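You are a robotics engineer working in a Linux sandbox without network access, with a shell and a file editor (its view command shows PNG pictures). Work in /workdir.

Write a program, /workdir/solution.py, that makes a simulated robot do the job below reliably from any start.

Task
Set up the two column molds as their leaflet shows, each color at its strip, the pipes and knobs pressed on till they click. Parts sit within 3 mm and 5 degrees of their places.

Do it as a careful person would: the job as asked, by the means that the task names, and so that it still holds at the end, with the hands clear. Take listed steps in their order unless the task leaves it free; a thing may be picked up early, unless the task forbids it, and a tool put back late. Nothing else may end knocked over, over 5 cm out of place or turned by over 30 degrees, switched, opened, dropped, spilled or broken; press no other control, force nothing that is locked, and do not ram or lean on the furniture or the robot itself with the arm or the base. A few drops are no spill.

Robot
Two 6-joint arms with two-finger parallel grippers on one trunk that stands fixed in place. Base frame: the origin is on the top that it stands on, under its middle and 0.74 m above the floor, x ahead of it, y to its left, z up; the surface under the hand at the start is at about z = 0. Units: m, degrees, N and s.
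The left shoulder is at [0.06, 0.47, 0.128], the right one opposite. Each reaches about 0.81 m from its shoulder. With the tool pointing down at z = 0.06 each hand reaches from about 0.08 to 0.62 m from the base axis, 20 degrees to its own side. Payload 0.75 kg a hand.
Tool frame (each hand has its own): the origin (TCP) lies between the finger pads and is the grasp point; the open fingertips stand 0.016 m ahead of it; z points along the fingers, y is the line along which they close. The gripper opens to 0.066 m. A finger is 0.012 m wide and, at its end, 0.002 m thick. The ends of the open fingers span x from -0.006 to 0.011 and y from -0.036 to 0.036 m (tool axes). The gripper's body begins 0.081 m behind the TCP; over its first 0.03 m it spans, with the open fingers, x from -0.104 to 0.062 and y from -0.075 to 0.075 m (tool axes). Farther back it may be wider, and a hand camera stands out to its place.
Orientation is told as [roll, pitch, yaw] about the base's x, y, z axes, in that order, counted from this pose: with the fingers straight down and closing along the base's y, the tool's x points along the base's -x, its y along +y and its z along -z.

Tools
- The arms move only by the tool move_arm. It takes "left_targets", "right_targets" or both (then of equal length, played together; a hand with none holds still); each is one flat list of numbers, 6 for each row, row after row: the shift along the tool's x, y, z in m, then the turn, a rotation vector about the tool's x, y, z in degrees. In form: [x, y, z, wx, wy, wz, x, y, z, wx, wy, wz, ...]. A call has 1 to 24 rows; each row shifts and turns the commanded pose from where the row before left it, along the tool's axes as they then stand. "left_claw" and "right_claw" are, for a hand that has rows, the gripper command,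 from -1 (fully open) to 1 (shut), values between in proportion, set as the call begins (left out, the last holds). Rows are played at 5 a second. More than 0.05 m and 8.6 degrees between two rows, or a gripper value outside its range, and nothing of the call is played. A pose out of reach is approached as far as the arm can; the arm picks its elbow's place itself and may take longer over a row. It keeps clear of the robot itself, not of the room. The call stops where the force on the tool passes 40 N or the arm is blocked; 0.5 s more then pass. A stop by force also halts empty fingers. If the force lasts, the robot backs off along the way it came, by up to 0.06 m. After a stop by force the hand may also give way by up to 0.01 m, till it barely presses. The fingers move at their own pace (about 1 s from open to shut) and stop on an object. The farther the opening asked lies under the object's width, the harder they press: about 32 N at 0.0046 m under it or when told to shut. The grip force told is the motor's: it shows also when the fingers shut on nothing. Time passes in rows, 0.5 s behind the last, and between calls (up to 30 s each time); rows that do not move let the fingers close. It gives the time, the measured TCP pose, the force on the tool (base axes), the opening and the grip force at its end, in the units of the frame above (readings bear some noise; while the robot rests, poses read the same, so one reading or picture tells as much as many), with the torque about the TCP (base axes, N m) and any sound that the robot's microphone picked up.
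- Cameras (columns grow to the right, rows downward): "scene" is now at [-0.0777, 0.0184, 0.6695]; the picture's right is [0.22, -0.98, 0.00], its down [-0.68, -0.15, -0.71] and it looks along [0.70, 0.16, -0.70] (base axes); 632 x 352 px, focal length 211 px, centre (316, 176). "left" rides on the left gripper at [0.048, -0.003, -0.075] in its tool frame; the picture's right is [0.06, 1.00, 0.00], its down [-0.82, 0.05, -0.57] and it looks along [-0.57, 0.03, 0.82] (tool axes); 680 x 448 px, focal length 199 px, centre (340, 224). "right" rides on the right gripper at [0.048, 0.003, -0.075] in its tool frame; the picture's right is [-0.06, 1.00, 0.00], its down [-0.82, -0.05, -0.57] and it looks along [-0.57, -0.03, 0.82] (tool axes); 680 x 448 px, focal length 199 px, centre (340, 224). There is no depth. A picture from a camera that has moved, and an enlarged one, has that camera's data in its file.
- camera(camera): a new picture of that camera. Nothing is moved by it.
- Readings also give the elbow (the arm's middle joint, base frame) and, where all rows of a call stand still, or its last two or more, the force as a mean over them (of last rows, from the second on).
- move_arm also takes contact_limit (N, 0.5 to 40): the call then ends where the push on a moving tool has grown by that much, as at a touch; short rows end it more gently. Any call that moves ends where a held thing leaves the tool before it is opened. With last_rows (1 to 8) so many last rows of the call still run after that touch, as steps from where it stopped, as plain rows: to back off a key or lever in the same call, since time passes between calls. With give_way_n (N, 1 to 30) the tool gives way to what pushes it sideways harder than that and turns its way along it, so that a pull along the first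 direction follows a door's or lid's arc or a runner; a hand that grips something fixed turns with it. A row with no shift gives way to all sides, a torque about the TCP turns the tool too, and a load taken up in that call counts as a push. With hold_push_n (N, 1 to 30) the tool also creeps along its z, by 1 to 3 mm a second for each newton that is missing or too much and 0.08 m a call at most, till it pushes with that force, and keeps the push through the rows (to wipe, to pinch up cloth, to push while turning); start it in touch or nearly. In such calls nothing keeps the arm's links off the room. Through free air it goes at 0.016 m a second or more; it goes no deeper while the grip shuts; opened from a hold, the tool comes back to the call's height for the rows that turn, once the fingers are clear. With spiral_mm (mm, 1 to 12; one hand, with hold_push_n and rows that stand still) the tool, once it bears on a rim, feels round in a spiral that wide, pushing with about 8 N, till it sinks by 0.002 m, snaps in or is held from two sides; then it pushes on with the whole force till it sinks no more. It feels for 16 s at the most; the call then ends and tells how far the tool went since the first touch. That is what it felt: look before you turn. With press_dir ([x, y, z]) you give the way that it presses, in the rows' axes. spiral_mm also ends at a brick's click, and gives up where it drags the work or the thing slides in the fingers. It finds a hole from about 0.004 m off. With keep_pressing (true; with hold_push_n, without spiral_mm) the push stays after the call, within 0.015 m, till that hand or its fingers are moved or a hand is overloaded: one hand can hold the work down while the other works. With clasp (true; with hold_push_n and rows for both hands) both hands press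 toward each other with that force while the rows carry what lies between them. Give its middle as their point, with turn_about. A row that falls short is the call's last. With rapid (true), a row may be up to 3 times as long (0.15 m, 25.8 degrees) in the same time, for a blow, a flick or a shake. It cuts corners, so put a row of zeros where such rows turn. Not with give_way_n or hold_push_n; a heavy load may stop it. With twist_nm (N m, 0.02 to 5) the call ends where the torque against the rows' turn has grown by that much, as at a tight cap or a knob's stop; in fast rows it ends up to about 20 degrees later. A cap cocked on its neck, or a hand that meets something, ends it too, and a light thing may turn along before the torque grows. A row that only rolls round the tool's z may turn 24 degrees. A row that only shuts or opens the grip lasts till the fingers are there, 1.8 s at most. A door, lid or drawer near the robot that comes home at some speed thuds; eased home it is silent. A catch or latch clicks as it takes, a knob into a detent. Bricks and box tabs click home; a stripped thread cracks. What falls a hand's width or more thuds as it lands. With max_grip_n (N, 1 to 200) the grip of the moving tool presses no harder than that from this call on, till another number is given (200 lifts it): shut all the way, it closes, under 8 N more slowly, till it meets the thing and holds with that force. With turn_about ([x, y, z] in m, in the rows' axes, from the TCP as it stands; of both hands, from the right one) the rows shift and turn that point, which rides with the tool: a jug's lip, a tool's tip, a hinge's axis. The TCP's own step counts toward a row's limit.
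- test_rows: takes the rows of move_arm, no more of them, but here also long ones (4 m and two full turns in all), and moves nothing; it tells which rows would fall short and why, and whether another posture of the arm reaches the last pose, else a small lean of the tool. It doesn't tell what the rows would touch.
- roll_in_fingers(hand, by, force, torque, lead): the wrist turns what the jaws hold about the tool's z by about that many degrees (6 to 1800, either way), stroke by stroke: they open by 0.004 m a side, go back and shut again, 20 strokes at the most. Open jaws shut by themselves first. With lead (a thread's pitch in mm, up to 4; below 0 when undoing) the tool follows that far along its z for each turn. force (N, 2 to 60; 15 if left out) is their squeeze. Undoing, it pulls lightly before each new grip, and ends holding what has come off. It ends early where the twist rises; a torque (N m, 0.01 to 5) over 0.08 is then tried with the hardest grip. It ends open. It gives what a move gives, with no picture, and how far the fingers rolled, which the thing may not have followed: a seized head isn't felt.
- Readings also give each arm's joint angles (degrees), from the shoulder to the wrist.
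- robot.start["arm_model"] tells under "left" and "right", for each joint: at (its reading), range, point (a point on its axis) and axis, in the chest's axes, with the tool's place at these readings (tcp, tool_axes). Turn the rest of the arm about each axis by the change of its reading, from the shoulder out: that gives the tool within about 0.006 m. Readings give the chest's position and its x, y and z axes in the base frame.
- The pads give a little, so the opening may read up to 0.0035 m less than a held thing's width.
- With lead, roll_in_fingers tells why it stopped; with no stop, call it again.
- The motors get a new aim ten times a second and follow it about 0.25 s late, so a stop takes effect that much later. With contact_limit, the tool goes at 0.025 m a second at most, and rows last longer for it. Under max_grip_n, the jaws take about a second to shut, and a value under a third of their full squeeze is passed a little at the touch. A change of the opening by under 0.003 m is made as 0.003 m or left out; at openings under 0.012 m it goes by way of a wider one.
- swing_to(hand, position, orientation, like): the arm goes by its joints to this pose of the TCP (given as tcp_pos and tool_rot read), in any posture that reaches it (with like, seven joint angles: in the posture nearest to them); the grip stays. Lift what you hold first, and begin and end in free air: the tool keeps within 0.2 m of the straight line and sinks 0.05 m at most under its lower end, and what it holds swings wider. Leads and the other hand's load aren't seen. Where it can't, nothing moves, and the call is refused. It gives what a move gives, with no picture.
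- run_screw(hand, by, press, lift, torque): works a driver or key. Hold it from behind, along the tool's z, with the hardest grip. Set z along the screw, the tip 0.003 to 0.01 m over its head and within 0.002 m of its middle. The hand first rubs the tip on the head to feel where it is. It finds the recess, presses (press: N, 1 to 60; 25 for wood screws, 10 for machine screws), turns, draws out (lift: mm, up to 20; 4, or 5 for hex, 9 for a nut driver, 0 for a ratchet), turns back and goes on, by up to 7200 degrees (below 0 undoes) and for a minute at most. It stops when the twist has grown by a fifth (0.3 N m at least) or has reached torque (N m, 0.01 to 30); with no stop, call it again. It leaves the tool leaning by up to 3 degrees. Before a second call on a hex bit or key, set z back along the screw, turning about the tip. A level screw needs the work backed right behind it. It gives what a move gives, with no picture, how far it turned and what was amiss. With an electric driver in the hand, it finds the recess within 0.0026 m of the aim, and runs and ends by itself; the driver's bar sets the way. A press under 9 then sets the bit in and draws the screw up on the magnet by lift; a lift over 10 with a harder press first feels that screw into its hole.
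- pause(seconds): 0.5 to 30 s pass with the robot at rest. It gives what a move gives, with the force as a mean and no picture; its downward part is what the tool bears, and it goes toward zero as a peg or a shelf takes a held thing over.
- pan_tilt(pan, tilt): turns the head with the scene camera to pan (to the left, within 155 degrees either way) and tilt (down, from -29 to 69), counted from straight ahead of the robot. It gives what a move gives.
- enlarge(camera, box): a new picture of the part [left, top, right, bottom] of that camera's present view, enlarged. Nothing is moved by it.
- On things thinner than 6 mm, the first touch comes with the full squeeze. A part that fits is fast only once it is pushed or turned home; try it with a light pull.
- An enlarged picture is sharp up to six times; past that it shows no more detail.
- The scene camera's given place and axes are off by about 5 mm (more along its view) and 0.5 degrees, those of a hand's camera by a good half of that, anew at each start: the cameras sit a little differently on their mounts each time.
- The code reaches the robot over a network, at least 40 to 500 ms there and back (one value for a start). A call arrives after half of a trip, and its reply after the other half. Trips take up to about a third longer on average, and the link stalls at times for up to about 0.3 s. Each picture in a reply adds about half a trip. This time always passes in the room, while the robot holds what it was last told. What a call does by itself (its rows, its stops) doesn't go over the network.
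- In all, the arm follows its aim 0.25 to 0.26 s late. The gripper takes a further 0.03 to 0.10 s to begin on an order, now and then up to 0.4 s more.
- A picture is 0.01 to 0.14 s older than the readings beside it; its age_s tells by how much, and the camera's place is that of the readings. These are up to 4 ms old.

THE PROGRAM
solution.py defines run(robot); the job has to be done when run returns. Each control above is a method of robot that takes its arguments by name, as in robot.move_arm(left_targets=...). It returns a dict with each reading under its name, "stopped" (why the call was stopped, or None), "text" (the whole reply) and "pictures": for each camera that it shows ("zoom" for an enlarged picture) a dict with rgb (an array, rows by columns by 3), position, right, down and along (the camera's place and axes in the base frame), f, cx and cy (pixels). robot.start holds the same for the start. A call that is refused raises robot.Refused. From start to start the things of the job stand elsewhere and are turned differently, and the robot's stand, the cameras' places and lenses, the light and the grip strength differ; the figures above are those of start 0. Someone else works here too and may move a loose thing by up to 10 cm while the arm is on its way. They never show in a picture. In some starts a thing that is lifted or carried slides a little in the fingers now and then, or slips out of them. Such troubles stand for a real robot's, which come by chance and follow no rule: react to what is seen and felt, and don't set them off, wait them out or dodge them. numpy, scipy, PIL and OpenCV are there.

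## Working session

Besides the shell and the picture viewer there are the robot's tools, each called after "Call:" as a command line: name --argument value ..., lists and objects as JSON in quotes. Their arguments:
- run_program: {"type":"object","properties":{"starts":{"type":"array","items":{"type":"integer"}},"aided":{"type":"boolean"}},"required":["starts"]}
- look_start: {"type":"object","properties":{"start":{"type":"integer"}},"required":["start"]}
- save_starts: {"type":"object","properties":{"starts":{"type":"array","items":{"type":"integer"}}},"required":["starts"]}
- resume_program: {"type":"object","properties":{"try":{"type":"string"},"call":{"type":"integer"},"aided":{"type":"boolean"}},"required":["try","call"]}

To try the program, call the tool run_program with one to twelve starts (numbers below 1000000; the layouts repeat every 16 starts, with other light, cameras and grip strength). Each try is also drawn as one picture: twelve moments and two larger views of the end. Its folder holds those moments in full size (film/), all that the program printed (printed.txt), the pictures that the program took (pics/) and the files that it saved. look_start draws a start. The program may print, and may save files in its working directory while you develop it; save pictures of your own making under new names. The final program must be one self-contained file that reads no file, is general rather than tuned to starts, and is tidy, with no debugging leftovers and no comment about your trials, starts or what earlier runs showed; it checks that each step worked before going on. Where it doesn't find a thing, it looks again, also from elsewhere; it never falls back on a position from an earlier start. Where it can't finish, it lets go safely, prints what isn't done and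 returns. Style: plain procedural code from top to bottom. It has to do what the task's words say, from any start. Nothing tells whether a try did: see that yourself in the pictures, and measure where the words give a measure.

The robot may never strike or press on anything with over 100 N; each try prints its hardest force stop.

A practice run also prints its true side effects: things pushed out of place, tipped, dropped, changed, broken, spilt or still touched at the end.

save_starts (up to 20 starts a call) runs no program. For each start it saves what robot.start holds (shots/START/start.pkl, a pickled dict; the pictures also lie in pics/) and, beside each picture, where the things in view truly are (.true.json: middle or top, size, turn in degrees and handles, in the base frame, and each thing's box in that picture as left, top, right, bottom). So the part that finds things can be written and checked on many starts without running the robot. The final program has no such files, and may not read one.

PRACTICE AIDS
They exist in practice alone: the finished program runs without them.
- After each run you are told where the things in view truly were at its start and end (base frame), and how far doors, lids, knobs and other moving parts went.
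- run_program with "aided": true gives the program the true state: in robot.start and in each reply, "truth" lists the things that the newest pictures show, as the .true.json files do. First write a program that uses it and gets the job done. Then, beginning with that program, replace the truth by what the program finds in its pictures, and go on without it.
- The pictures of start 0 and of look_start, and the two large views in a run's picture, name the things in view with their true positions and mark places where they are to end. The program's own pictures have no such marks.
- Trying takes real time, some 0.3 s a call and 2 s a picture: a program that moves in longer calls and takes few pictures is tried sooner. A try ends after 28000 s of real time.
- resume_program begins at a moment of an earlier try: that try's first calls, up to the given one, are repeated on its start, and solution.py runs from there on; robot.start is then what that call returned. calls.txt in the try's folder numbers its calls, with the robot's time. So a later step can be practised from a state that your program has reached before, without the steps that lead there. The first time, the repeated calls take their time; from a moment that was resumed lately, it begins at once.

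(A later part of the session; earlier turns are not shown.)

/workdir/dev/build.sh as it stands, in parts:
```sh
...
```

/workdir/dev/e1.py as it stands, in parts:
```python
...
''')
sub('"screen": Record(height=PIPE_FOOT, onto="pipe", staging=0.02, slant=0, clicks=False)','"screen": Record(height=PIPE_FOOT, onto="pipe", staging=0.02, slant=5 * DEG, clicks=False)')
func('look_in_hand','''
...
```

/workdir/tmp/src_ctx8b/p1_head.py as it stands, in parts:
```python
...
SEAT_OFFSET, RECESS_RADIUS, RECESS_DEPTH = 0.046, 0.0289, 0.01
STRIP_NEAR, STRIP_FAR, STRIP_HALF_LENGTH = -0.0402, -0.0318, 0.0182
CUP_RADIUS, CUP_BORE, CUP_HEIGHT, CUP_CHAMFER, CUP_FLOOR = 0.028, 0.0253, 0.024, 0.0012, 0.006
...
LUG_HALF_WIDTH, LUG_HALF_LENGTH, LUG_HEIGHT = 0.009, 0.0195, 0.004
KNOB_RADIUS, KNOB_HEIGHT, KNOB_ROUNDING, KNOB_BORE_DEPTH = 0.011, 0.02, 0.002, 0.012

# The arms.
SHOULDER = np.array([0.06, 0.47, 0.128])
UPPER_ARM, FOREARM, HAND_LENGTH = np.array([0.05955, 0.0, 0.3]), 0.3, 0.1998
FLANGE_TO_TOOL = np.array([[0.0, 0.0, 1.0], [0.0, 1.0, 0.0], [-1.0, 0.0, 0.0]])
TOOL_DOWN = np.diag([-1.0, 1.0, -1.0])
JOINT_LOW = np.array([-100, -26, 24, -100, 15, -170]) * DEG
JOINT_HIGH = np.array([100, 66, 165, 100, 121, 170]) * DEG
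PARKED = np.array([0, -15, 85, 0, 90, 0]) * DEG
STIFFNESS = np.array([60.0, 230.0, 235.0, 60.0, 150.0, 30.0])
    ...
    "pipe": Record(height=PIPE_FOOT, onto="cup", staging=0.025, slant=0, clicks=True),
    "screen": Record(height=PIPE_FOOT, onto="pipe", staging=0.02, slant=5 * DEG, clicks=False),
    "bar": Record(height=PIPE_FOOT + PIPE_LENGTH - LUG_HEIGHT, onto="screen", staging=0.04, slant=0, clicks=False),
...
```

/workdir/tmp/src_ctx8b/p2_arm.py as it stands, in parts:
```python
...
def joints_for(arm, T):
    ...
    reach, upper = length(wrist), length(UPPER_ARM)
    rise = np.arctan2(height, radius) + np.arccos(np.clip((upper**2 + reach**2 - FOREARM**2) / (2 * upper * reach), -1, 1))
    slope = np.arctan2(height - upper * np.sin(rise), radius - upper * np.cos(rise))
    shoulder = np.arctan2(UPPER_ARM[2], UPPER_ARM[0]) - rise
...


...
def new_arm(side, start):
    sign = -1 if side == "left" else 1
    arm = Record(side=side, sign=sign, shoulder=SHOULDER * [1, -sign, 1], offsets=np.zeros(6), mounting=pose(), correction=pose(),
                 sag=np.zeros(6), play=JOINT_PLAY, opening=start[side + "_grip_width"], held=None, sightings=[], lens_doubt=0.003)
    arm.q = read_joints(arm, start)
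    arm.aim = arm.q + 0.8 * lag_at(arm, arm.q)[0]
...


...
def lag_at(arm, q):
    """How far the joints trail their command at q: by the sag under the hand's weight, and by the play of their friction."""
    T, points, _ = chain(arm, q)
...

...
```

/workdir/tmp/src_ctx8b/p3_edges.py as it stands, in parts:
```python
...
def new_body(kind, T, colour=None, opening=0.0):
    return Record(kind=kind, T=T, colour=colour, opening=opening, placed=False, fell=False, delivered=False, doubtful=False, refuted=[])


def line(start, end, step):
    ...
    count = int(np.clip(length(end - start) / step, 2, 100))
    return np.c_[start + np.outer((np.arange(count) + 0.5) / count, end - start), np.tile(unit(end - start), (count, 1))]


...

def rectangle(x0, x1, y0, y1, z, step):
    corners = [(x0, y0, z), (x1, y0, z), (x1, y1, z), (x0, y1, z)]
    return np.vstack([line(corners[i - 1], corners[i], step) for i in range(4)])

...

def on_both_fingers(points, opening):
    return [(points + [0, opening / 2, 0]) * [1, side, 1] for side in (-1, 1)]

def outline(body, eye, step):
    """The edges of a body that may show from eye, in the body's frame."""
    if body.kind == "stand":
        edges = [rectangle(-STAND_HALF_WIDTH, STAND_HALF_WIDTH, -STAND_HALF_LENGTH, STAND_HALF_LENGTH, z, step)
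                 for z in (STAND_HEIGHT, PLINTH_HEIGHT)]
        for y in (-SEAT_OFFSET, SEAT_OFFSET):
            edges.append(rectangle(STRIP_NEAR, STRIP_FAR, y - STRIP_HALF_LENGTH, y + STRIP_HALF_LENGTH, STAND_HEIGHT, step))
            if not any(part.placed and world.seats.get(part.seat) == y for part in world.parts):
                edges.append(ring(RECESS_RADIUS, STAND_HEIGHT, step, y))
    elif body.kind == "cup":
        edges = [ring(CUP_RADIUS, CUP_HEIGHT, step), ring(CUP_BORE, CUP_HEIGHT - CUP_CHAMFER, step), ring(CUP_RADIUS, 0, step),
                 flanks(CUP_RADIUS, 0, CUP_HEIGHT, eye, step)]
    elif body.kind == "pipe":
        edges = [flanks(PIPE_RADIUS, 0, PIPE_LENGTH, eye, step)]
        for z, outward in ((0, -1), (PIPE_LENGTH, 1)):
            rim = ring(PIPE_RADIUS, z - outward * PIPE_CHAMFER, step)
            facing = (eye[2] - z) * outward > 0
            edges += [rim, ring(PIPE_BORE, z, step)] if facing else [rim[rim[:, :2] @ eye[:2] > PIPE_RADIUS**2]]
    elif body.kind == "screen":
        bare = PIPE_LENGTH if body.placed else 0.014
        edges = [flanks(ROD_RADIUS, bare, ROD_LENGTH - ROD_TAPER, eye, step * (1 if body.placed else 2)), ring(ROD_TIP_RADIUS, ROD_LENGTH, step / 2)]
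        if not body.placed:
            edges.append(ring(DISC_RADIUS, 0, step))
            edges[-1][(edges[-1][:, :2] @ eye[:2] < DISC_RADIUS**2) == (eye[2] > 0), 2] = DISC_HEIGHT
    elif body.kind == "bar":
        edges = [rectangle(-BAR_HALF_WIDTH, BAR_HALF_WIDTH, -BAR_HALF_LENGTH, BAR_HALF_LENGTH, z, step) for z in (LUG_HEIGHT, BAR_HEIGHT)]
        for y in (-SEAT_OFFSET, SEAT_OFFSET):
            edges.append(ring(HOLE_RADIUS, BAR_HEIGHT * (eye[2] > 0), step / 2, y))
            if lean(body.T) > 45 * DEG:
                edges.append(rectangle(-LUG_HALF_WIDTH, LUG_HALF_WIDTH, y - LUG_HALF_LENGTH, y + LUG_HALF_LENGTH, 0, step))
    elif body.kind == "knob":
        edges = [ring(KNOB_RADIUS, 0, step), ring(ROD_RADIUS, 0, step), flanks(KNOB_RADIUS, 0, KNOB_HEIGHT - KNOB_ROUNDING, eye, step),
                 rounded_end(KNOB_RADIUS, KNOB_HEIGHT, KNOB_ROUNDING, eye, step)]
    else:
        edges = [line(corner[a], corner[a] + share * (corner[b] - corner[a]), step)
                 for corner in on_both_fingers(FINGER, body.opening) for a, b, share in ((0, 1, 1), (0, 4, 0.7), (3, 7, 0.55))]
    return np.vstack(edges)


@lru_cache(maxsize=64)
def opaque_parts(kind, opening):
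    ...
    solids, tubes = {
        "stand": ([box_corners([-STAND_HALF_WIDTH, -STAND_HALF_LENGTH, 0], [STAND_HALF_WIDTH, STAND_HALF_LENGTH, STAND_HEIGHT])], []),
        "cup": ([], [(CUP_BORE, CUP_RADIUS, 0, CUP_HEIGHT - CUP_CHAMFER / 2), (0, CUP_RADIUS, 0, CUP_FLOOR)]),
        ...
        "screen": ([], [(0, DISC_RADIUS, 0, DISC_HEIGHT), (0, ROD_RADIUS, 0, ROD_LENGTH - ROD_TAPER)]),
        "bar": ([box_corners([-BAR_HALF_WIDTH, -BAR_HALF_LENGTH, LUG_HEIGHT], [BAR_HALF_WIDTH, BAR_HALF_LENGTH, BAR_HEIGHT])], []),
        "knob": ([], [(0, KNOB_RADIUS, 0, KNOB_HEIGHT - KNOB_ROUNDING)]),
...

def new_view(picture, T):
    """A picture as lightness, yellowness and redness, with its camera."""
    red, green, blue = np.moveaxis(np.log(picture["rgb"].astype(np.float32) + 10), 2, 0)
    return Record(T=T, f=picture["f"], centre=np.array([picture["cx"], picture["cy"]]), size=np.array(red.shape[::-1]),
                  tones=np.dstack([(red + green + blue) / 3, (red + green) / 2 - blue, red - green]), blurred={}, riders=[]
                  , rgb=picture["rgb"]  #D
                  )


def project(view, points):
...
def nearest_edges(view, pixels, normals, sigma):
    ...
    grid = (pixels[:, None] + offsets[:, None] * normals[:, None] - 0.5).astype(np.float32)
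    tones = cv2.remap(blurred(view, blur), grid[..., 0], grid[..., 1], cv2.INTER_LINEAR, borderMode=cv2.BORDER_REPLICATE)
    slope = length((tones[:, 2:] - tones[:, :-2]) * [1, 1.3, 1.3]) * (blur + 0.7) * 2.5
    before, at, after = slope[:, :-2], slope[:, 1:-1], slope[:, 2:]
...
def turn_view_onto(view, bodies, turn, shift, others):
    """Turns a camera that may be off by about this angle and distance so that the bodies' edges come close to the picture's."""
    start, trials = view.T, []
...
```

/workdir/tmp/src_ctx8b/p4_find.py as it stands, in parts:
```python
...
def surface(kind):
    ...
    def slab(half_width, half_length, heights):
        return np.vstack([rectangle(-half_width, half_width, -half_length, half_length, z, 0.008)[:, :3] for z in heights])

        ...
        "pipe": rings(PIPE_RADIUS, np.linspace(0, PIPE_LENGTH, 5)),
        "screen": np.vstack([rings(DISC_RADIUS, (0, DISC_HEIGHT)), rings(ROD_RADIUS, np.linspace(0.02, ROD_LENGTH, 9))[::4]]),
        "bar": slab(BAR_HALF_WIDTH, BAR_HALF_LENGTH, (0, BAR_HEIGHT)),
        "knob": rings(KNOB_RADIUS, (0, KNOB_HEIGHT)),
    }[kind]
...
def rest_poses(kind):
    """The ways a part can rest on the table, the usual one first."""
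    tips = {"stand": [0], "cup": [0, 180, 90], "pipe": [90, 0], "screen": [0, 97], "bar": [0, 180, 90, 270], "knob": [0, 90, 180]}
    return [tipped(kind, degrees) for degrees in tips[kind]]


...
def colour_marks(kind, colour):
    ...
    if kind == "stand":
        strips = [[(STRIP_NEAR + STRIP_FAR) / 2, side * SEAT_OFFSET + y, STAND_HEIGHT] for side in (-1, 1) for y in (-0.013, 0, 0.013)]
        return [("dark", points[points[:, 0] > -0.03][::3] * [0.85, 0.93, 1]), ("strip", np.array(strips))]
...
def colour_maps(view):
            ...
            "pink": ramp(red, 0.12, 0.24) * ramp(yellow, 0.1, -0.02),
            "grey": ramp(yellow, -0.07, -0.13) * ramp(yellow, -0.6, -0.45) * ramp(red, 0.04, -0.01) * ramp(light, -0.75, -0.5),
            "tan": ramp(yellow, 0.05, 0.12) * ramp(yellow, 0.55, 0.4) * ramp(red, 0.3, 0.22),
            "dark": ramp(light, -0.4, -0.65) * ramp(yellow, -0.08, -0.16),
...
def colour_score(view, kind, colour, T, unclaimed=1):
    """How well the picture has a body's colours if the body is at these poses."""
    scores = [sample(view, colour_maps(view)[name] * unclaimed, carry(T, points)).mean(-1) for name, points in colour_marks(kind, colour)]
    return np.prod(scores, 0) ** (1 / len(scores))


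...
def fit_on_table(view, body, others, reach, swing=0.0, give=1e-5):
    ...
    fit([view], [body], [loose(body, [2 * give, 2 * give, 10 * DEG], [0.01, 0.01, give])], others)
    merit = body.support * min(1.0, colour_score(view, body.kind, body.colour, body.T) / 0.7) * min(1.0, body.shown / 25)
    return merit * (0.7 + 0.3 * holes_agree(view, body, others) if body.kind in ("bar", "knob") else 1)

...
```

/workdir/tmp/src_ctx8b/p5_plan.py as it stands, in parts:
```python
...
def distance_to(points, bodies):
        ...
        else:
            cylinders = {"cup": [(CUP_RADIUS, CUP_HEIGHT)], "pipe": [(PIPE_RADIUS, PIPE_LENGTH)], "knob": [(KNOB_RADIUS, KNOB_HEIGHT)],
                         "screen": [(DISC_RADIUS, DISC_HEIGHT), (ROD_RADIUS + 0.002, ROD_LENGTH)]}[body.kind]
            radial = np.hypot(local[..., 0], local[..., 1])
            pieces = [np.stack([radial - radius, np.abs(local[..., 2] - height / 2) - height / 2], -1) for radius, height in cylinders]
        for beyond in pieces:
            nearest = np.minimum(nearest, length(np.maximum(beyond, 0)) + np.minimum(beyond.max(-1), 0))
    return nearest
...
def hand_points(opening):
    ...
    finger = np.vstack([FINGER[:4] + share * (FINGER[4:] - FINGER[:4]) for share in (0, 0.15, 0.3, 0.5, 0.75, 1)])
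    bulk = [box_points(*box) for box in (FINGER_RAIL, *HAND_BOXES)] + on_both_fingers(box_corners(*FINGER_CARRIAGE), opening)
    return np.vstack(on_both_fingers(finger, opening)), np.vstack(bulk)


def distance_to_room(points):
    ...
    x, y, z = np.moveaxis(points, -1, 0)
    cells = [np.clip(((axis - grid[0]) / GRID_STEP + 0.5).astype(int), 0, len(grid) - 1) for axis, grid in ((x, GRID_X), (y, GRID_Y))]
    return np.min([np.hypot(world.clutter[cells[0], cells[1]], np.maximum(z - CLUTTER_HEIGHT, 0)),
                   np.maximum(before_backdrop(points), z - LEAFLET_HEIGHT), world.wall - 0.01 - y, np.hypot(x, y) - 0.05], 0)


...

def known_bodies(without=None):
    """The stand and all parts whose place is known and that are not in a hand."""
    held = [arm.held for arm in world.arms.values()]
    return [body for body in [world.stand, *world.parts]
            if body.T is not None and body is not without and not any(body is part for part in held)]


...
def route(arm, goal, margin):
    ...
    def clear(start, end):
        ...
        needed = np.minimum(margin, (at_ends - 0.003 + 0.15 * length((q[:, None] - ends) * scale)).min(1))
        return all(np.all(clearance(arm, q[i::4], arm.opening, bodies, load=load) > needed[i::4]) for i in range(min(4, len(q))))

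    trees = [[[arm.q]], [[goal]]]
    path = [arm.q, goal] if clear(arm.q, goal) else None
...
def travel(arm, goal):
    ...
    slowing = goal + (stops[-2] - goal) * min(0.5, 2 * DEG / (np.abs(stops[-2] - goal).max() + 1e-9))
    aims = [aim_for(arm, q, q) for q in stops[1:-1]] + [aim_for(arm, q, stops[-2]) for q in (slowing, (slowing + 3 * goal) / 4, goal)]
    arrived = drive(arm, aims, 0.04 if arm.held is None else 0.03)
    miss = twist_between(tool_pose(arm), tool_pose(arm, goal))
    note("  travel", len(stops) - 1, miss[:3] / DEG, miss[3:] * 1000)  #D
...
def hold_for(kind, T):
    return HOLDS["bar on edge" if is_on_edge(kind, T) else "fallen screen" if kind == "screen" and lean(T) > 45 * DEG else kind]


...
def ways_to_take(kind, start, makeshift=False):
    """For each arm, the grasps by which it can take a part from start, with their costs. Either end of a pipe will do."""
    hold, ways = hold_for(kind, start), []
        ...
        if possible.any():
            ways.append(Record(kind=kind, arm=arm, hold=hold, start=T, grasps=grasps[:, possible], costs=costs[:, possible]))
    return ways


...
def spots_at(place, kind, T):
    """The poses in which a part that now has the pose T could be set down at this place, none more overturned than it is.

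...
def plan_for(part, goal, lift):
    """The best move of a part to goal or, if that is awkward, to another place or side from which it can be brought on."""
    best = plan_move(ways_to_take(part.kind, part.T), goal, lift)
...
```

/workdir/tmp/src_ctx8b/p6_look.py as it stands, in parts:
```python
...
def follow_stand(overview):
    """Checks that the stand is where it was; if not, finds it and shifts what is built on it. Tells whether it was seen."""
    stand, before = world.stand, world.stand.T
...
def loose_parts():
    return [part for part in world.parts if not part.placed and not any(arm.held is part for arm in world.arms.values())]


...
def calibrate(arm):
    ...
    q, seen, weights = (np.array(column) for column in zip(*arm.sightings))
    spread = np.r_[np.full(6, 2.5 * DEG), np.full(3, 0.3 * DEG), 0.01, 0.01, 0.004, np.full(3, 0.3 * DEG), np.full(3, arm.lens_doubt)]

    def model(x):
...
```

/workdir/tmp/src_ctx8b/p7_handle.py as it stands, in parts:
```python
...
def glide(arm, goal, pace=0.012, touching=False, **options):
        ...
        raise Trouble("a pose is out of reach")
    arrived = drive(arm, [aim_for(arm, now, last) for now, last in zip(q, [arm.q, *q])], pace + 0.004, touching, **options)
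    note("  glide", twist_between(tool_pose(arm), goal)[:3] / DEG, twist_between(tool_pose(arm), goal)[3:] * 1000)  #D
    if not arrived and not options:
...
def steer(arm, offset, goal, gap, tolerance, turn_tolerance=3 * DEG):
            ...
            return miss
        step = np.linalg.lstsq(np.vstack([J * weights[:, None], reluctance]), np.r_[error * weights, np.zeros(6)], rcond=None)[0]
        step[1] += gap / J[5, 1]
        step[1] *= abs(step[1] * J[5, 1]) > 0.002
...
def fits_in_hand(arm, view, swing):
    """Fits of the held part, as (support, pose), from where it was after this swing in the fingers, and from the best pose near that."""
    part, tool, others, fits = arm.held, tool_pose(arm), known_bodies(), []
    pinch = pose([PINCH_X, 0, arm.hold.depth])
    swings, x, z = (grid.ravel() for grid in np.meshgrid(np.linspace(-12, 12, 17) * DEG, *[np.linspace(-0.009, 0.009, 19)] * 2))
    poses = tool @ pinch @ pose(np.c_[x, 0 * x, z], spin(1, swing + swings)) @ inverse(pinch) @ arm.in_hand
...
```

```bash
cd /workdir/dev && cat > e90.py <<'E'
from ed import *
# ---- behaviour
sub('staging=0.02, slant=5 * DEG, clicks=False', 'staging=0.02, slant=0, clicks=False')
sub('''    if slant and part.kind == "screen":
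        upright = goal @ np.array([level(T) for T in turns]) @ inverse(arm.in_hand)
        costs += pose_costs(arm, shifted(upright, 0.004 * UP), hold, new_body(part.kind, goal), 0.01)
''', '')
sub('''    part.delivered, part.seat = True, colour
''', '''    for other in loose_parts():
        other.delivered = False
    part.delivered, part.seat = True, colour
''')
sub('''    """Runs an action and tells whether it went without trouble."""
    try:
        action(*arguments)
    except (Trouble, world.robot.Refused) as trouble:
''', '''    """Runs an action and tells whether it went without trouble, a refused call or a fit that has no solution."""
    try:
        action(*arguments)
    except (Trouble, world.robot.Refused, ValueError) as trouble:
        if isinstance(trouble, ValueError): note("EXC", _tb.format_exc()[-900:])  #D
''')
# ---- p2
sub('''    rise = np.arctan2(height, radius) + np.arccos(np.clip((upper**2 + reach**2 - FOREARM**2) / (2 * upper * reach), -1, 1))
''', '''    bend = np.arccos(np.clip((upper**2 + reach**2 - FOREARM**2) / (2 * upper * reach), -1, 1))
    rise = np.arctan2(height, radius) + bend
''')
sub('''"""How far the joints trail their command at q: by the sag under the hand's weight, and by the play of their friction."""''',
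    '''"""How far the joints trail their command at q: their sag under the hand's weight, and their friction's play."""''')
sub('''    arm = Record(side=side, sign=sign, shoulder=SHOULDER * [1, -sign, 1], offsets=np.zeros(6), mounting=pose(), correction=pose(),
                 sag=np.zeros(6), play=JOINT_PLAY, opening=start[side + "_grip_width"], held=None, sightings=[], lens_doubt=0.003)
''', '''    arm = Record(side=side, sign=sign, shoulder=SHOULDER * [1, -sign, 1], opening=start[side + "_grip_width"],
                 held=None, sag=np.zeros(6), play=JOINT_PLAY, offsets=np.zeros(6), mounting=pose(), correction=pose(),
                 sightings=[], lens_doubt=0.003)
''')
# ---- p3
sub('''    return Record(kind=kind, T=T, colour=colour, opening=opening, placed=False, fell=False, delivered=False, doubtful=False, refuted=[])
''', '''    """A thing at the pose T, which is None while that is unknown.

    A part is delivered once it has been carried over its place, and placed once it is known to sit there.
    """
    return Record(kind=kind, T=T, colour=colour, opening=opening,
                  delivered=False, placed=False, fell=False, doubtful=False, refuted=[])
''')
sub('''    return np.c_[start + np.outer((np.arange(count) + 0.5) / count, end - start), np.tile(unit(end - start), (count, 1))]
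''', '''    shares = (np.arange(count) + 0.5) / count
    return np.c_[start + np.outer(shares, end - start), np.tile(unit(end - start), (count, 1))]
''')
sub('''def rectangle(x0, x1, y0, y1, z, step):
    corners = [(x0, y0, z), (x1, y0, z), (x1, y1, z), (x0, y1, z)]
''', '''def rectangle(half_width, half_length, z, step, x=0.0, y=0.0):
    corners = [(x + a * half_width, y + b * half_length, z) for a, b in ((-1, -1), (1, -1), (1, 1), (-1, 1))]
''')
sub('STRIP_NEAR, STRIP_FAR, STRIP_HALF_LENGTH = -0.0402, -0.0318, 0.0182', 'STRIP_X, STRIP_HALF_WIDTH, STRIP_HALF_LENGTH = -0.036, 0.0042, 0.0182')
func('outline', '''
def outline(body, eye, step):
    """The edges of a body that may show from eye, in the body's frame."""
    if body.kind == "stand":
        edges = [rectangle(STAND_HALF_WIDTH, STAND_HALF_LENGTH, z, step) for z in (STAND_HEIGHT, PLINTH_HEIGHT)]
        for y in (-SEAT_OFFSET, SEAT_OFFSET):
            edges.append(rectangle(STRIP_HALF_WIDTH, STRIP_HALF_LENGTH, STAND_HEIGHT, step, STRIP_X, y))
            if not any(part.placed and world.seats.get(part.seat) == y for part in world.parts):
                edges.append(ring(RECESS_RADIUS, STAND_HEIGHT, step, y))
    elif body.kind == "cup":
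        edges = [ring(CUP_RADIUS, CUP_HEIGHT, step), ring(CUP_BORE, CUP_HEIGHT - CUP_CHAMFER, step),
                 ring(CUP_RADIUS, 0, step), flanks(CUP_RADIUS, 0, CUP_HEIGHT, eye, step)]
    elif body.kind == "pipe":
        edges = [flanks(PIPE_RADIUS, 0, PIPE_LENGTH, eye, step)]
        for z, outward in ((0, -1), (PIPE_LENGTH, 1)):
            rim = ring(PIPE_RADIUS, z - outward * PIPE_CHAMFER, step)
            facing = (eye[2] - z) * outward > 0
            edges += [rim, ring(PIPE_BORE, z, step)] if facing else [rim[rim[:, :2] @ eye[:2] > PIPE_RADIUS**2]]
    elif body.kind == "screen":
        bare, rod_step = (PIPE_LENGTH, step) if body.placed else (0.014, 2 * step)
        edges = [flanks(ROD_RADIUS, bare, ROD_LENGTH - ROD_TAPER, eye, rod_step),
                 ring(ROD_TIP_RADIUS, ROD_LENGTH, step / 2)]
        if not body.placed:
            disc = ring(DISC_RADIUS, 0, step)
            disc[(disc[:, :2] @ eye[:2] < DISC_RADIUS**2) == (eye[2] > 0), 2] = DISC_HEIGHT
            edges.append(disc)
    elif body.kind == "bar":
        edges = [rectangle(BAR_HALF_WIDTH, BAR_HALF_LENGTH, z, step) for z in (LUG_HEIGHT, BAR_HEIGHT)]
        for y in (-SEAT_OFFSET, SEAT_OFFSET):
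            edges.append(ring(HOLE_RADIUS, BAR_HEIGHT * (eye[2] > 0), step / 2, y))
            if lean(body.T) > 45 * DEG:
                edges.append(rectangle(LUG_HALF_WIDTH, LUG_HALF_LENGTH, 0, step, y=y))
    elif body.kind == "knob":
        edges = [ring(KNOB_RADIUS, 0, step), ring(ROD_RADIUS, 0, step),
                 flanks(KNOB_RADIUS, 0, KNOB_HEIGHT - KNOB_ROUNDING, eye, step),
                 rounded_end(KNOB_RADIUS, KNOB_HEIGHT, KNOB_ROUNDING, eye, step)]
    else:
        edges = [line(corner[a], corner[a] + share * (corner[b] - corner[a]), step)
                 for corner in on_both_fingers(FINGER, body.opening)
                 for a, b, share in ((0, 1, 1), (0, 4, 0.7), (3, 7, 0.55))]
    return np.vstack(edges)
''')
sub('''def on_both_fingers(points, opening):''', '''def slab_corners(half_width, half_length, foot, top):
    return box_corners([-half_width, -half_length, foot], [half_width, half_length, top])


def on_both_fingers(points, opening):''')
sub('''box_corners([-STAND_HALF_WIDTH, -STAND_HALF_LENGTH, 0], [STAND_HALF_WIDTH, STAND_HALF_LENGTH, STAND_HEIGHT])''', 'slab_corners(STAND_HALF_WIDTH, STAND_HALF_LENGTH, 0, STAND_HEIGHT)')
sub('''box_corners([-BAR_HALF_WIDTH, -BAR_HALF_LENGTH, LUG_HEIGHT], [BAR_HALF_WIDTH, BAR_HALF_LENGTH, BAR_HEIGHT])''', 'slab_corners(BAR_HALF_WIDTH, BAR_HALF_LENGTH, LUG_HEIGHT, BAR_HEIGHT)')
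func('new_view', '''
def new_view(picture, T):
    """A picture as lightness, yellowness and redness, with its camera at the pose T."""
    red, green, blue = np.moveaxis(np.log(picture["rgb"].astype(np.float32) + 10), 2, 0)
    tones = np.dstack([(red + green + blue) / 3, (red + green) / 2 - blue, red - green])
    return Record(T=T, f=picture["f"], centre=np.array([picture["cx"], picture["cy"]]), size=np.array(red.shape[::-1]),
                  rgb=picture["rgb"],  #D
                  tones=tones, blurred={}, riders=[])
''')
sub('''    tones = cv2.remap(blurred(view, blur), grid[..., 0], grid[..., 1], cv2.INTER_LINEAR, borderMode=cv2.BORDER_REPLICATE)
''', '''    tones = cv2.remap(blurred(view, blur), grid, None, cv2.INTER_LINEAR, borderMode=cv2.BORDER_REPLICATE)
''')
sub('''"""Turns a camera that may be off by about this angle and distance so that the bodies' edges come close to the picture's."""''',
    '''"""Turns a camera, which may be off by about this angle and distance, to lay the bodies' edges on the picture's."""''')
# ---- p4
sub('''np.vstack([rectangle(-half_width, half_width, -half_length, half_length, z, 0.008)[:, :3] for z in heights])''',
    '''np.vstack([rectangle(half_width, half_length, z, 0.008)[:, :3] for z in heights])''')
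sub('''        "screen": np.vstack([rings(DISC_RADIUS, (0, DISC_HEIGHT)), rings(ROD_RADIUS, np.linspace(0.02, ROD_LENGTH, 9))[::4]]),
''', '''        "screen": np.vstack([rings(DISC_RADIUS, (0, DISC_HEIGHT)),
                             rings(ROD_RADIUS, np.linspace(0.02, ROD_LENGTH, 9))[::4]]),
''')
sub('''    tips = {"stand": [0], "cup": [0, 180, 90], "pipe": [90, 0], "screen": [0, 97], "bar": [0, 180, 90, 270], "knob": [0, 90, 180]}
''', '''    tips = {"stand": [0], "cup": [0, 180, 90], "pipe": [90, 0], "screen": [0, 97],
            "bar": [0, 180, 90, 270], "knob": [0, 90, 180]}
''')
sub('''[[(STRIP_NEAR + STRIP_FAR) / 2, side * SEAT_OFFSET + y,''', '''[[STRIP_X, side * SEAT_OFFSET + y,''')
sub('''            "grey": ramp(yellow, -0.07, -0.13) * ramp(yellow, -0.6, -0.45) * ramp(red, 0.04, -0.01) * ramp(light, -0.75, -0.5),
''', '''            "grey": (ramp(yellow, -0.07, -0.13) * ramp(yellow, -0.6, -0.45)
                     * ramp(red, 0.04, -0.01) * ramp(light, -0.75, -0.5)),
''')
sub('''    scores = [sample(view, colour_maps(view)[name] * unclaimed, carry(T, points)).mean(-1) for name, points in colour_marks(kind, colour)]
''', '''    scores = [sample(view, colour_maps(view)[name] * unclaimed, carry(T, points)).mean(-1)
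              for name, points in colour_marks(kind, colour)]
''')
sub('''    merit = body.support * min(1.0, colour_score(view, body.kind, body.colour, body.T) / 0.7) * min(1.0, body.shown / 25)
''', '''    colouring = colour_score(view, body.kind, body.colour, body.T)
    merit = body.support * min(1.0, colouring / 0.7) * min(1.0, body.shown / 25)
''')
# ---- p5
sub('''            cylinders = {"cup": [(CUP_RADIUS, CUP_HEIGHT)], "pipe": [(PIPE_RADIUS, PIPE_LENGTH)], "knob": [(KNOB_RADIUS, KNOB_HEIGHT)],
                         "screen": [(DISC_RADIUS, DISC_HEIGHT), (ROD_RADIUS + 0.002, ROD_LENGTH)]}[body.kind]
            radial = np.hypot(local[..., 0], local[..., 1])
            pieces = [np.stack([radial - radius, np.abs(local[..., 2] - height / 2) - height / 2], -1) for radius, height in cylinders]
''', '''            radial = np.hypot(local[..., 0], local[..., 1])
            pieces = [np.stack([radial - radius, np.abs(local[..., 2] - height / 2) - height / 2], -1)
                      for radius, height in CYLINDERS[body.kind]]
''')
sub('''KNOB_BORE_DEPTH = 0.011, 0.02, 0.002, 0.012
''', '''KNOB_BORE_DEPTH = 0.011, 0.02, 0.002, 0.012

# The round parts as upright cylinders to keep clear of: radius and height.
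CYLINDERS = {
    "cup": [(CUP_RADIUS, CUP_HEIGHT)],
    "pipe": [(PIPE_RADIUS, PIPE_LENGTH)],
    "screen": [(DISC_RADIUS, DISC_HEIGHT), (ROD_RADIUS + 0.002, ROD_LENGTH)],
    "knob": [(KNOB_RADIUS, KNOB_HEIGHT)],
}
''')
sub('''    bulk = [box_points(*box) for box in (FINGER_RAIL, *HAND_BOXES)] + on_both_fingers(box_corners(*FINGER_CARRIAGE), opening)
''', '''    bulk = [box_points(*box) for box in (FINGER_RAIL, *HAND_BOXES)]
    bulk += on_both_fingers(box_corners(*FINGER_CARRIAGE), opening)
''')
sub('''    cells = [np.clip(((axis - grid[0]) / GRID_STEP + 0.5).astype(int), 0, len(grid) - 1) for axis, grid in ((x, GRID_X), (y, GRID_Y))]
    return np.min([np.hypot(world.clutter[cells[0], cells[1]], np.maximum(z - CLUTTER_HEIGHT, 0)),
                   np.maximum(before_backdrop(points), z - LEAFLET_HEIGHT), world.wall - 0.01 - y, np.hypot(x, y) - 0.05], 0)
''', '''    row, column = (np.clip(((axis - grid[0]) / GRID_STEP + 0.5).astype(int), 0, len(grid) - 1)
                   for axis, grid in ((x, GRID_X), (y, GRID_Y)))
    leaflets = np.maximum(before_backdrop(points), z - LEAFLET_HEIGHT)
    clutter = np.hypot(world.clutter[row, column], np.maximum(z - CLUTTER_HEIGHT, 0))
    return np.min([leaflets, world.wall - 0.01 - y, np.hypot(x, y) - 0.05, clutter], 0)
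''')
sub('''        return all(np.all(clearance(arm, q[i::4], arm.opening, bodies, load=load) > needed[i::4]) for i in range(min(4, len(q))))
''', '''        return all(np.all(clearance(arm, q[i::4], arm.opening, bodies, load=load) > needed[i::4])
                   for i in range(min(4, len(q))))
''')
sub('''    aims = [aim_for(arm, q, q) for q in stops[1:-1]] + [aim_for(arm, q, stops[-2]) for q in (slowing, (slowing + 3 * goal) / 4, goal)]
''', '''    aims = [aim_for(arm, q, q) for q in stops[1:-1]]
    aims += [aim_for(arm, q, stops[-2]) for q in (slowing, (slowing + 3 * goal) / 4, goal)]
''')
sub('''    return HOLDS["bar on edge" if is_on_edge(kind, T) else "fallen screen" if kind == "screen" and lean(T) > 45 * DEG else kind]
''', '''    if kind == "screen" and lean(T) > 45 * DEG:
        return HOLDS["fallen screen"]
    return HOLDS["bar on edge" if is_on_edge(kind, T) else kind]
''')
sub('''"""For each arm, the grasps by which it can take a part from start, with their costs. Either end of a pipe will do."""''',
    '''"""For each arm, the grasps that can take a part from start, with their costs. Either end of a pipe will do."""''')
sub('''            ways.append(Record(kind=kind, arm=arm, hold=hold, start=T, grasps=grasps[:, possible], costs=costs[:, possible]))
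''', '''            ways.append(Record(kind=kind, arm=arm, hold=hold, start=T,
                               grasps=grasps[:, possible], costs=costs[:, possible]))
''')
sub('''"""The poses in which a part that now has the pose T could be set down at this place, none more overturned than it is.''',
    '''"""The poses in which a part at the pose T could be set down at this place, none more overturned than it is.''')
sub('''"""The best move of a part to goal or, if that is awkward, to another place or side from which it can be brought on."""''',
    '''"""The best move of a part to goal or, if that is awkward, to a place or side from which it can be brought on."""''')
# ---- p6
func('search', '''
def judge_find(body, view, known):
    """Fits a body near its pose and returns the merit of that, which is less where a false find is likely."""
    reach = 0.024 if body.kind == "pipe" else 0.012
    swing = 180 * DEG if body.kind == "screen" else 12 * DEG
    merit = fit_on_table(view, body, known, reach, swing, give=0.004 if body is world.stand else 0.0005)
    merit -= 0.15 * sum(is_like(body.T, wrong) for wrong in body.refuted)
    return merit - 0.15 * (length(body.T[:3, 3] - world.stand.T[:3, 3]) > 0.38)


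def lies_as_usual(kind, T):
    return kind == "pipe" or lean(T) < 10 * DEG


def search(body, overview, look=head_view):
    """Finds a body where it was, where it was to go or where its colour shows. Returns the merit of the find.

    A body that is not found keeps its last pose, since it may be hidden there.
    """
    known, best = known_bodies(body), Record(evidence=0, merit=0, T=body.T)
    least = 0.4 if body.T is None and not body.refuted else 0.5
    expected = [] if body.T is None else [body.T]
    if body.delivered:
        expected.append(nominal_pose(body.kind, body.seat))
    untried = expected + guesses(overview, body.kind, body.colour, known)[:9]
    while untried:
        sights = np.array([colour_centre(body, T) for T in untried]) - overview.T[:3, 3]
        near = length(np.cross(unit(sights), sights[0])) < 0.02
        rivals, untried = list(compress(untried, near)), list(compress(untried, ~near))
        view = look(points_of(*(new_body(body.kind, T) for T in rivals)), 0.03)
        for body.T in rivals:
            merit = judge_find(body, view, known)
            plausibility = 1 if body.fell or lies_as_usual(body.kind, body.T) else 0.4
            evidence = (merit - least) * body.shown / view.f * plausibility
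            note("search", body.kind, body.colour, middle_of(body), lean(body.T) / DEG, merit, body.support, evidence * 1000)  #D
            possible = any(is_like(body.T, T) for T in expected) or distance_to(points_of(body), known).min() > -0.004
            if evidence > best.evidence and possible:
                best = Record(evidence=evidence, merit=merit, T=body.T)
                keep("search", view, [body], known)  #D
        if best.merit > 0.97 or (best.merit > 0.68 and lies_as_usual(body.kind, best.T)):
            break
    body.T = best.T
    if best.merit:
        body.colouring = colour_score(overview, body.kind, body.colour, body.T) * (look is head_view)
    return best.merit
''')
sub('''"""Checks that the stand is where it was; if not, finds it and shifts what is built on it. Tells whether it was seen."""''',
    '''"""Checks that the stand is where it was, or else finds it and what is built on it. Tells whether it was seen."""''')
sub('''    return [part for part in world.parts if not part.placed and not any(arm.held is part for arm in world.arms.values())]
''', '''    return [part for part in world.parts if not part.placed and not is_held(part)]
''')
sub('''def known_bodies(without=None):
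    """The stand and all parts whose place is known and that are not in a hand."""
    held = [arm.held for arm in world.arms.values()]
    return [body for body in [world.stand, *world.parts]
            if body.T is not None and body is not without and not any(body is part for part in held)]
''', '''def is_held(body):
    return any(arm.held is body for arm in world.arms.values())


def known_bodies(without=None):
    """The stand and all parts whose place is known and that are not in a hand."""
    return [body for body in [world.stand, *world.parts]
            if body.T is not None and body is not without and not is_held(body)]
''')
sub('''    spread = np.r_[np.full(6, 2.5 * DEG), np.full(3, 0.3 * DEG), 0.01, 0.01, 0.004, np.full(3, 0.3 * DEG), np.full(3, arm.lens_doubt)]
''', '''    spread = np.repeat([2.5 * DEG, 0.3 * DEG, 0.01, 0.004, 0.3 * DEG, arm.lens_doubt], [6, 3, 2, 1, 3, 3])
''')
# ---- p7
sub('''    arrived = drive(arm, [aim_for(arm, now, last) for now, last in zip(q, [arm.q, *q])], pace + 0.004, touching, **options)
''', '''    aims = [aim_for(arm, now, last) for now, last in zip(q, [arm.q, *q])]
    arrived = drive(arm, aims, pace + 0.004, touching, **options)
''')
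sub('''        step = np.linalg.lstsq(np.vstack([J * weights[:, None], reluctance]), np.r_[error * weights, np.zeros(6)], rcond=None)[0]
''', '''        A, b = np.vstack([J * weights[:, None], reluctance]), np.r_[error * weights, np.zeros(6)]
        step = np.linalg.lstsq(A, b, rcond=None)[0]
''')
sub('''"""Fits of the held part, as (support, pose), from where it was after this swing in the fingers, and from the best pose near that."""''',
    '''"""Two fits of the held part, as (support, pose): after this swing in the fingers, and after the best slide too."""''')
sub('''    swings, x, z = (grid.ravel() for grid in np.meshgrid(np.linspace(-12, 12, 17) * DEG, *[np.linspace(-0.009, 0.009, 19)] * 2))
''', '''    slides = np.linspace(-0.009, 0.009, 19)
    swings, x, z = (grid.ravel() for grid in np.meshgrid(np.linspace(-12, 12, 17) * DEG, slides, slides))
''')
sub('''        fit([view], [part], [loose(part, np.array([1, 3, 2]) * DEG, 0.002, tool[:3, :3])], others, sigmas=(2.5, 1.5, 1, 1))
''', '''        freedom = loose(part, np.array([1, 3, 2]) * DEG, 0.002, tool[:3, :3])
        fit([view], [part], [freedom], others, sigmas=(2.5, 1.5, 1, 1))
''')
sub('''    screen.T = shifted(nominal, shifts[(edge_scores(view, screen, shifted(nominal, shifts), others) - length(shifts) / 0.002).argmax()])
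''', '''    scores = edge_scores(view, screen, shifted(nominal, shifts), others) - length(shifts) / 0.002
    screen.T = shifted(nominal, shifts[scores.argmax()])
''')
sub('''    slack = [(part, 4 if part is newcomer else 1) for part in built if part.kind != "screen"]
    if not sight_stand(arm, view, parts=[(part, [1e-3, 1e-3, 0.004 * k], [0.0004 * k, 0.0004 * k, 0.0001]) for part, k in slack]):
''', '''    slacks = [(part, 4 if part is newcomer else 1) for part in built if part.kind != "screen"]
    parts = [(part, [0.001, 0.001, 0.004 * slack], [0.0004 * slack, 0.0004 * slack, 0.0001]) for part, slack in slacks]
    if not sight_stand(arm, view, parts=parts):
''')
sub('''"""Lowers the held part gently from entry towards final. Tells whether it went in without being held up or turned aside."""''',
    '''"""Lowers the held part gently from entry towards final. Tells whether it went in, not held up or turned aside."""''')
sub('''        entry = shifted(entry_pose(kind, colour) @ turn, spin(2, 2.4 * attempt) @ [0.0006 * max(attempt - 1, 0) ** 0.5, 0, 0])
''', '''        aside = spin(2, 2.4 * attempt) @ [0.0006 * max(attempt - 1, 0) ** 0.5, 0, 0]
        entry = shifted(entry_pose(kind, colour) @ turn, aside)
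''')
sub('home @ level(turn) if kind', 'home @ turn if kind')
# ---- p8
sub('''    choices = [part for part in world.parts if part.kind == kind and not part.placed and part.colour in (colour, "grey", "tan")]
''', '''    choices = [part for part in world.parts
               if part.kind == kind and part.colour in (colour, "grey", "tan") and not part.placed]
''')
sub('''    for world.part in sorted((part for part in choices if part.T is not None), key=lambda part: length(part.T[:3, 3] - goal[:3, 3])):
''', '''    found = [part for part in choices if part.T is not None]
    for world.part in sorted(found, key=lambda part: length(part.T[:3, 3] - goal[:3, 3])):
''')
E
python3 e90.py && cd .. && grep -n '' src/p*.py | grep -v '#D$' | awk -F: '{l=$0; sub(/^[^:]*:[^:]*:/,"",l); if (length(l)>120) print substr($1,5,2)":"$2":"length(l)":"l}'; grep -n "STRIP_NEAR\|STRIP_FAR\|rectangle(" src/*.py dev/*.py | cut -c1-160
```

```text
src/p3_edges.py:28:def rectangle(half_width, half_length, z, step, x=0.0, y=0.0):
src/p3_edges.py:66:        edges = [rectangle(STAND_HALF_WIDTH, STAND_HALF_LENGTH, z, step) for z in (STAND_HEIGHT, PLINTH_HEIGHT)]
src/p3_edges.py:68:            edges.append(rectangle(STRIP_HALF_WIDTH, STRIP_HALF_LENGTH, STAND_HEIGHT, step, STRIP_X, y))
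src/p3_edges.py:89:        edges = [rectangle(BAR_HALF_WIDTH, BAR_HALF_LENGTH, z, step) for z in (LUG_HEIGHT, BAR_HEIGHT)]
src/p3_edges.py:93:                edges.append(rectangle(LUG_HALF_WIDTH, LUG_HALF_LENGTH, 0, step, y=y))
src/p4_find.py:13:        return np.vstack([rectangle(half_width, half_length, z, 0.008)[:, :3] for z in heights])
dev/e90.py:49:sub('''def rectangle(x0, x1, y0, y1, z, step):
dev/e90.py:51:''', '''def rectangle(half_width, half_length, z, step, x=0.0, y=0.0):
dev/e90.py:54:sub('STRIP_NEAR, STRIP_FAR, STRIP_HALF_LENGTH = -0.0402, -0.0318, 0.0182', 'STRIP_X, STRIP_HALF_WIDTH, STRIP_HALF_LENGTH = -0.036, 0.0042, 0.0182'
dev/e90.py:59:        edges = [rectangle(STAND_HALF_WIDTH, STAND_HALF_LENGTH, z, step) for z in (STAND_HEIGHT, PLINTH_HEIGHT)]
dev/e90.py:61:            edges.append(rectangle(STRIP_HALF_WIDTH, STRIP_HALF_LENGTH, STAND_HEIGHT, step, STRIP_X, y))
dev/e90.py:82:        edges = [rectangle(BAR_HALF_WIDTH, BAR_HALF_LENGTH, z, step) for z in (LUG_HEIGHT, BAR_HEIGHT)]
dev/e90.py:86:                edges.append(rectangle(LUG_HALF_WIDTH, LUG_HALF_LENGTH, 0, step, y=y))
dev/e90.py:119:sub('''np.vstack([rectangle(-half_width, half_width, -half_length, half_length, z, 0.008)[:, :3] for z in heights])''',
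dev/e90.py:120:    '''np.vstack([rectangle(half_width, half_length, z, 0.008)[:, :3] for z in heights])''')
dev/e90.py:129:sub('''[[(STRIP_NEAR + STRIP_FAR) / 2, side * SEAT_OFFSET + y,''', '''[[STRIP_X, side * SEAT_OFFSET + y,''')
```

```bash
cd /workdir && dev/build.sh final && (cd dev && python3 lint.py | tail -5) ; cat > tmp/eq.py <<'E'
import glob, types, numpy as np, pickle
def mod(files):
    m=types.ModuleType('m'); s=''.join(l for f in files for l in open(f) if not l.rstrip().endswith('#D')); exec(s,m.__dict__); return m
A=mod(sorted(glob.glob('/workdir/tmp/src_ctx8b/p*.py'))); B=mod(['/workdir/solution.py'])
rng=np.random.default_rng(0)
st=pickle.load(open(sorted(glob.glob('/workdir/shots/*/start.pkl'))[0],'rb'))
for M in (A,B):
    M.world.parts=[];M.world.seats={}
for kind in ('stand','cup','pipe','screen','bar','knob','fingers'):
    for i in range(5):
        eye=rng.normal(size=3)*.2; T=A.pose(R=A.spin(1,i*.5))
        o=[]
        for M in (A,B):
            b=M.new_body(kind,T,opening=.03); b.placed=i==3; o.append(M.outline(b,eye,.002))
        assert o[0].shape==o[1].shape and np.allclose(*o),(kind,i)
    if kind!='fingers':
        assert np.allclose(A.surface(kind),B.surface(kind)); P=rng.normal(size=(50,3))*.1
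        assert np.allclose(*[M.distance_to(P,[M.new_body(kind,T)]) for M in (A,B)])
        assert all(np.allclose(a,b) for a,b in zip(A.opaque_parts(kind,0)[0],B.opaque_parts(kind,0)[0]))
px=rng.uniform(10,300,(100,2)); n=A.unit(rng.normal(size=(100,2)))
r=[]
for M in (A,B):
    v=M.new_view(st['pictures']['scene'],M.camera_pose(st['pictures']['scene'])); M.map_surroundings(v,[])
    a=M.new_arm('left',st)
    r.append([*M.nearest_edges(v,px,n,2.5),M.distance_to_room(px[:,[0,1,0]]/500),M.joints_for(a,M.tool_pose(a)),M.colour_maps(v)['grey'],M.colour_marks('stand',None)[1][1]])
print([np.allclose(a,b) for a,b in zip(*r)])
E
python3 tmp/eq.py; grep -n "lens_guess\|lens_doubt" solution.py | head; grep -n "_tb\|note(\|keep(\|checkpoint\|#D" solution.py
```

```text
1922 solution.py
unused: []
long: []
[True, True, True, True, True, True]
232:                 sightings=[], lens_doubt=0.003)
1369:        arm.lens, arm.lens_doubt = inverse(fingers.T) @ view.T, 0.0007
1370:    arm.lens_guess = arm.lens
1379:    spread = np.repeat([2.5 * DEG, 0.3 * DEG, 0.01, 0.004, 0.3 * DEG, arm.lens_doubt], [6, 3, 2, 1, 3, 3])
1383:        return x[:6], nudged(pose(arm.shoulder), x[6:12]) @ pose(-arm.shoulder), nudged(arm.lens_guess, x[12:])
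```

```bash
cd /workdir && cp -r src tmp/src_ctx9a && dev/build.sh
```

```text
2024 solution.py
```

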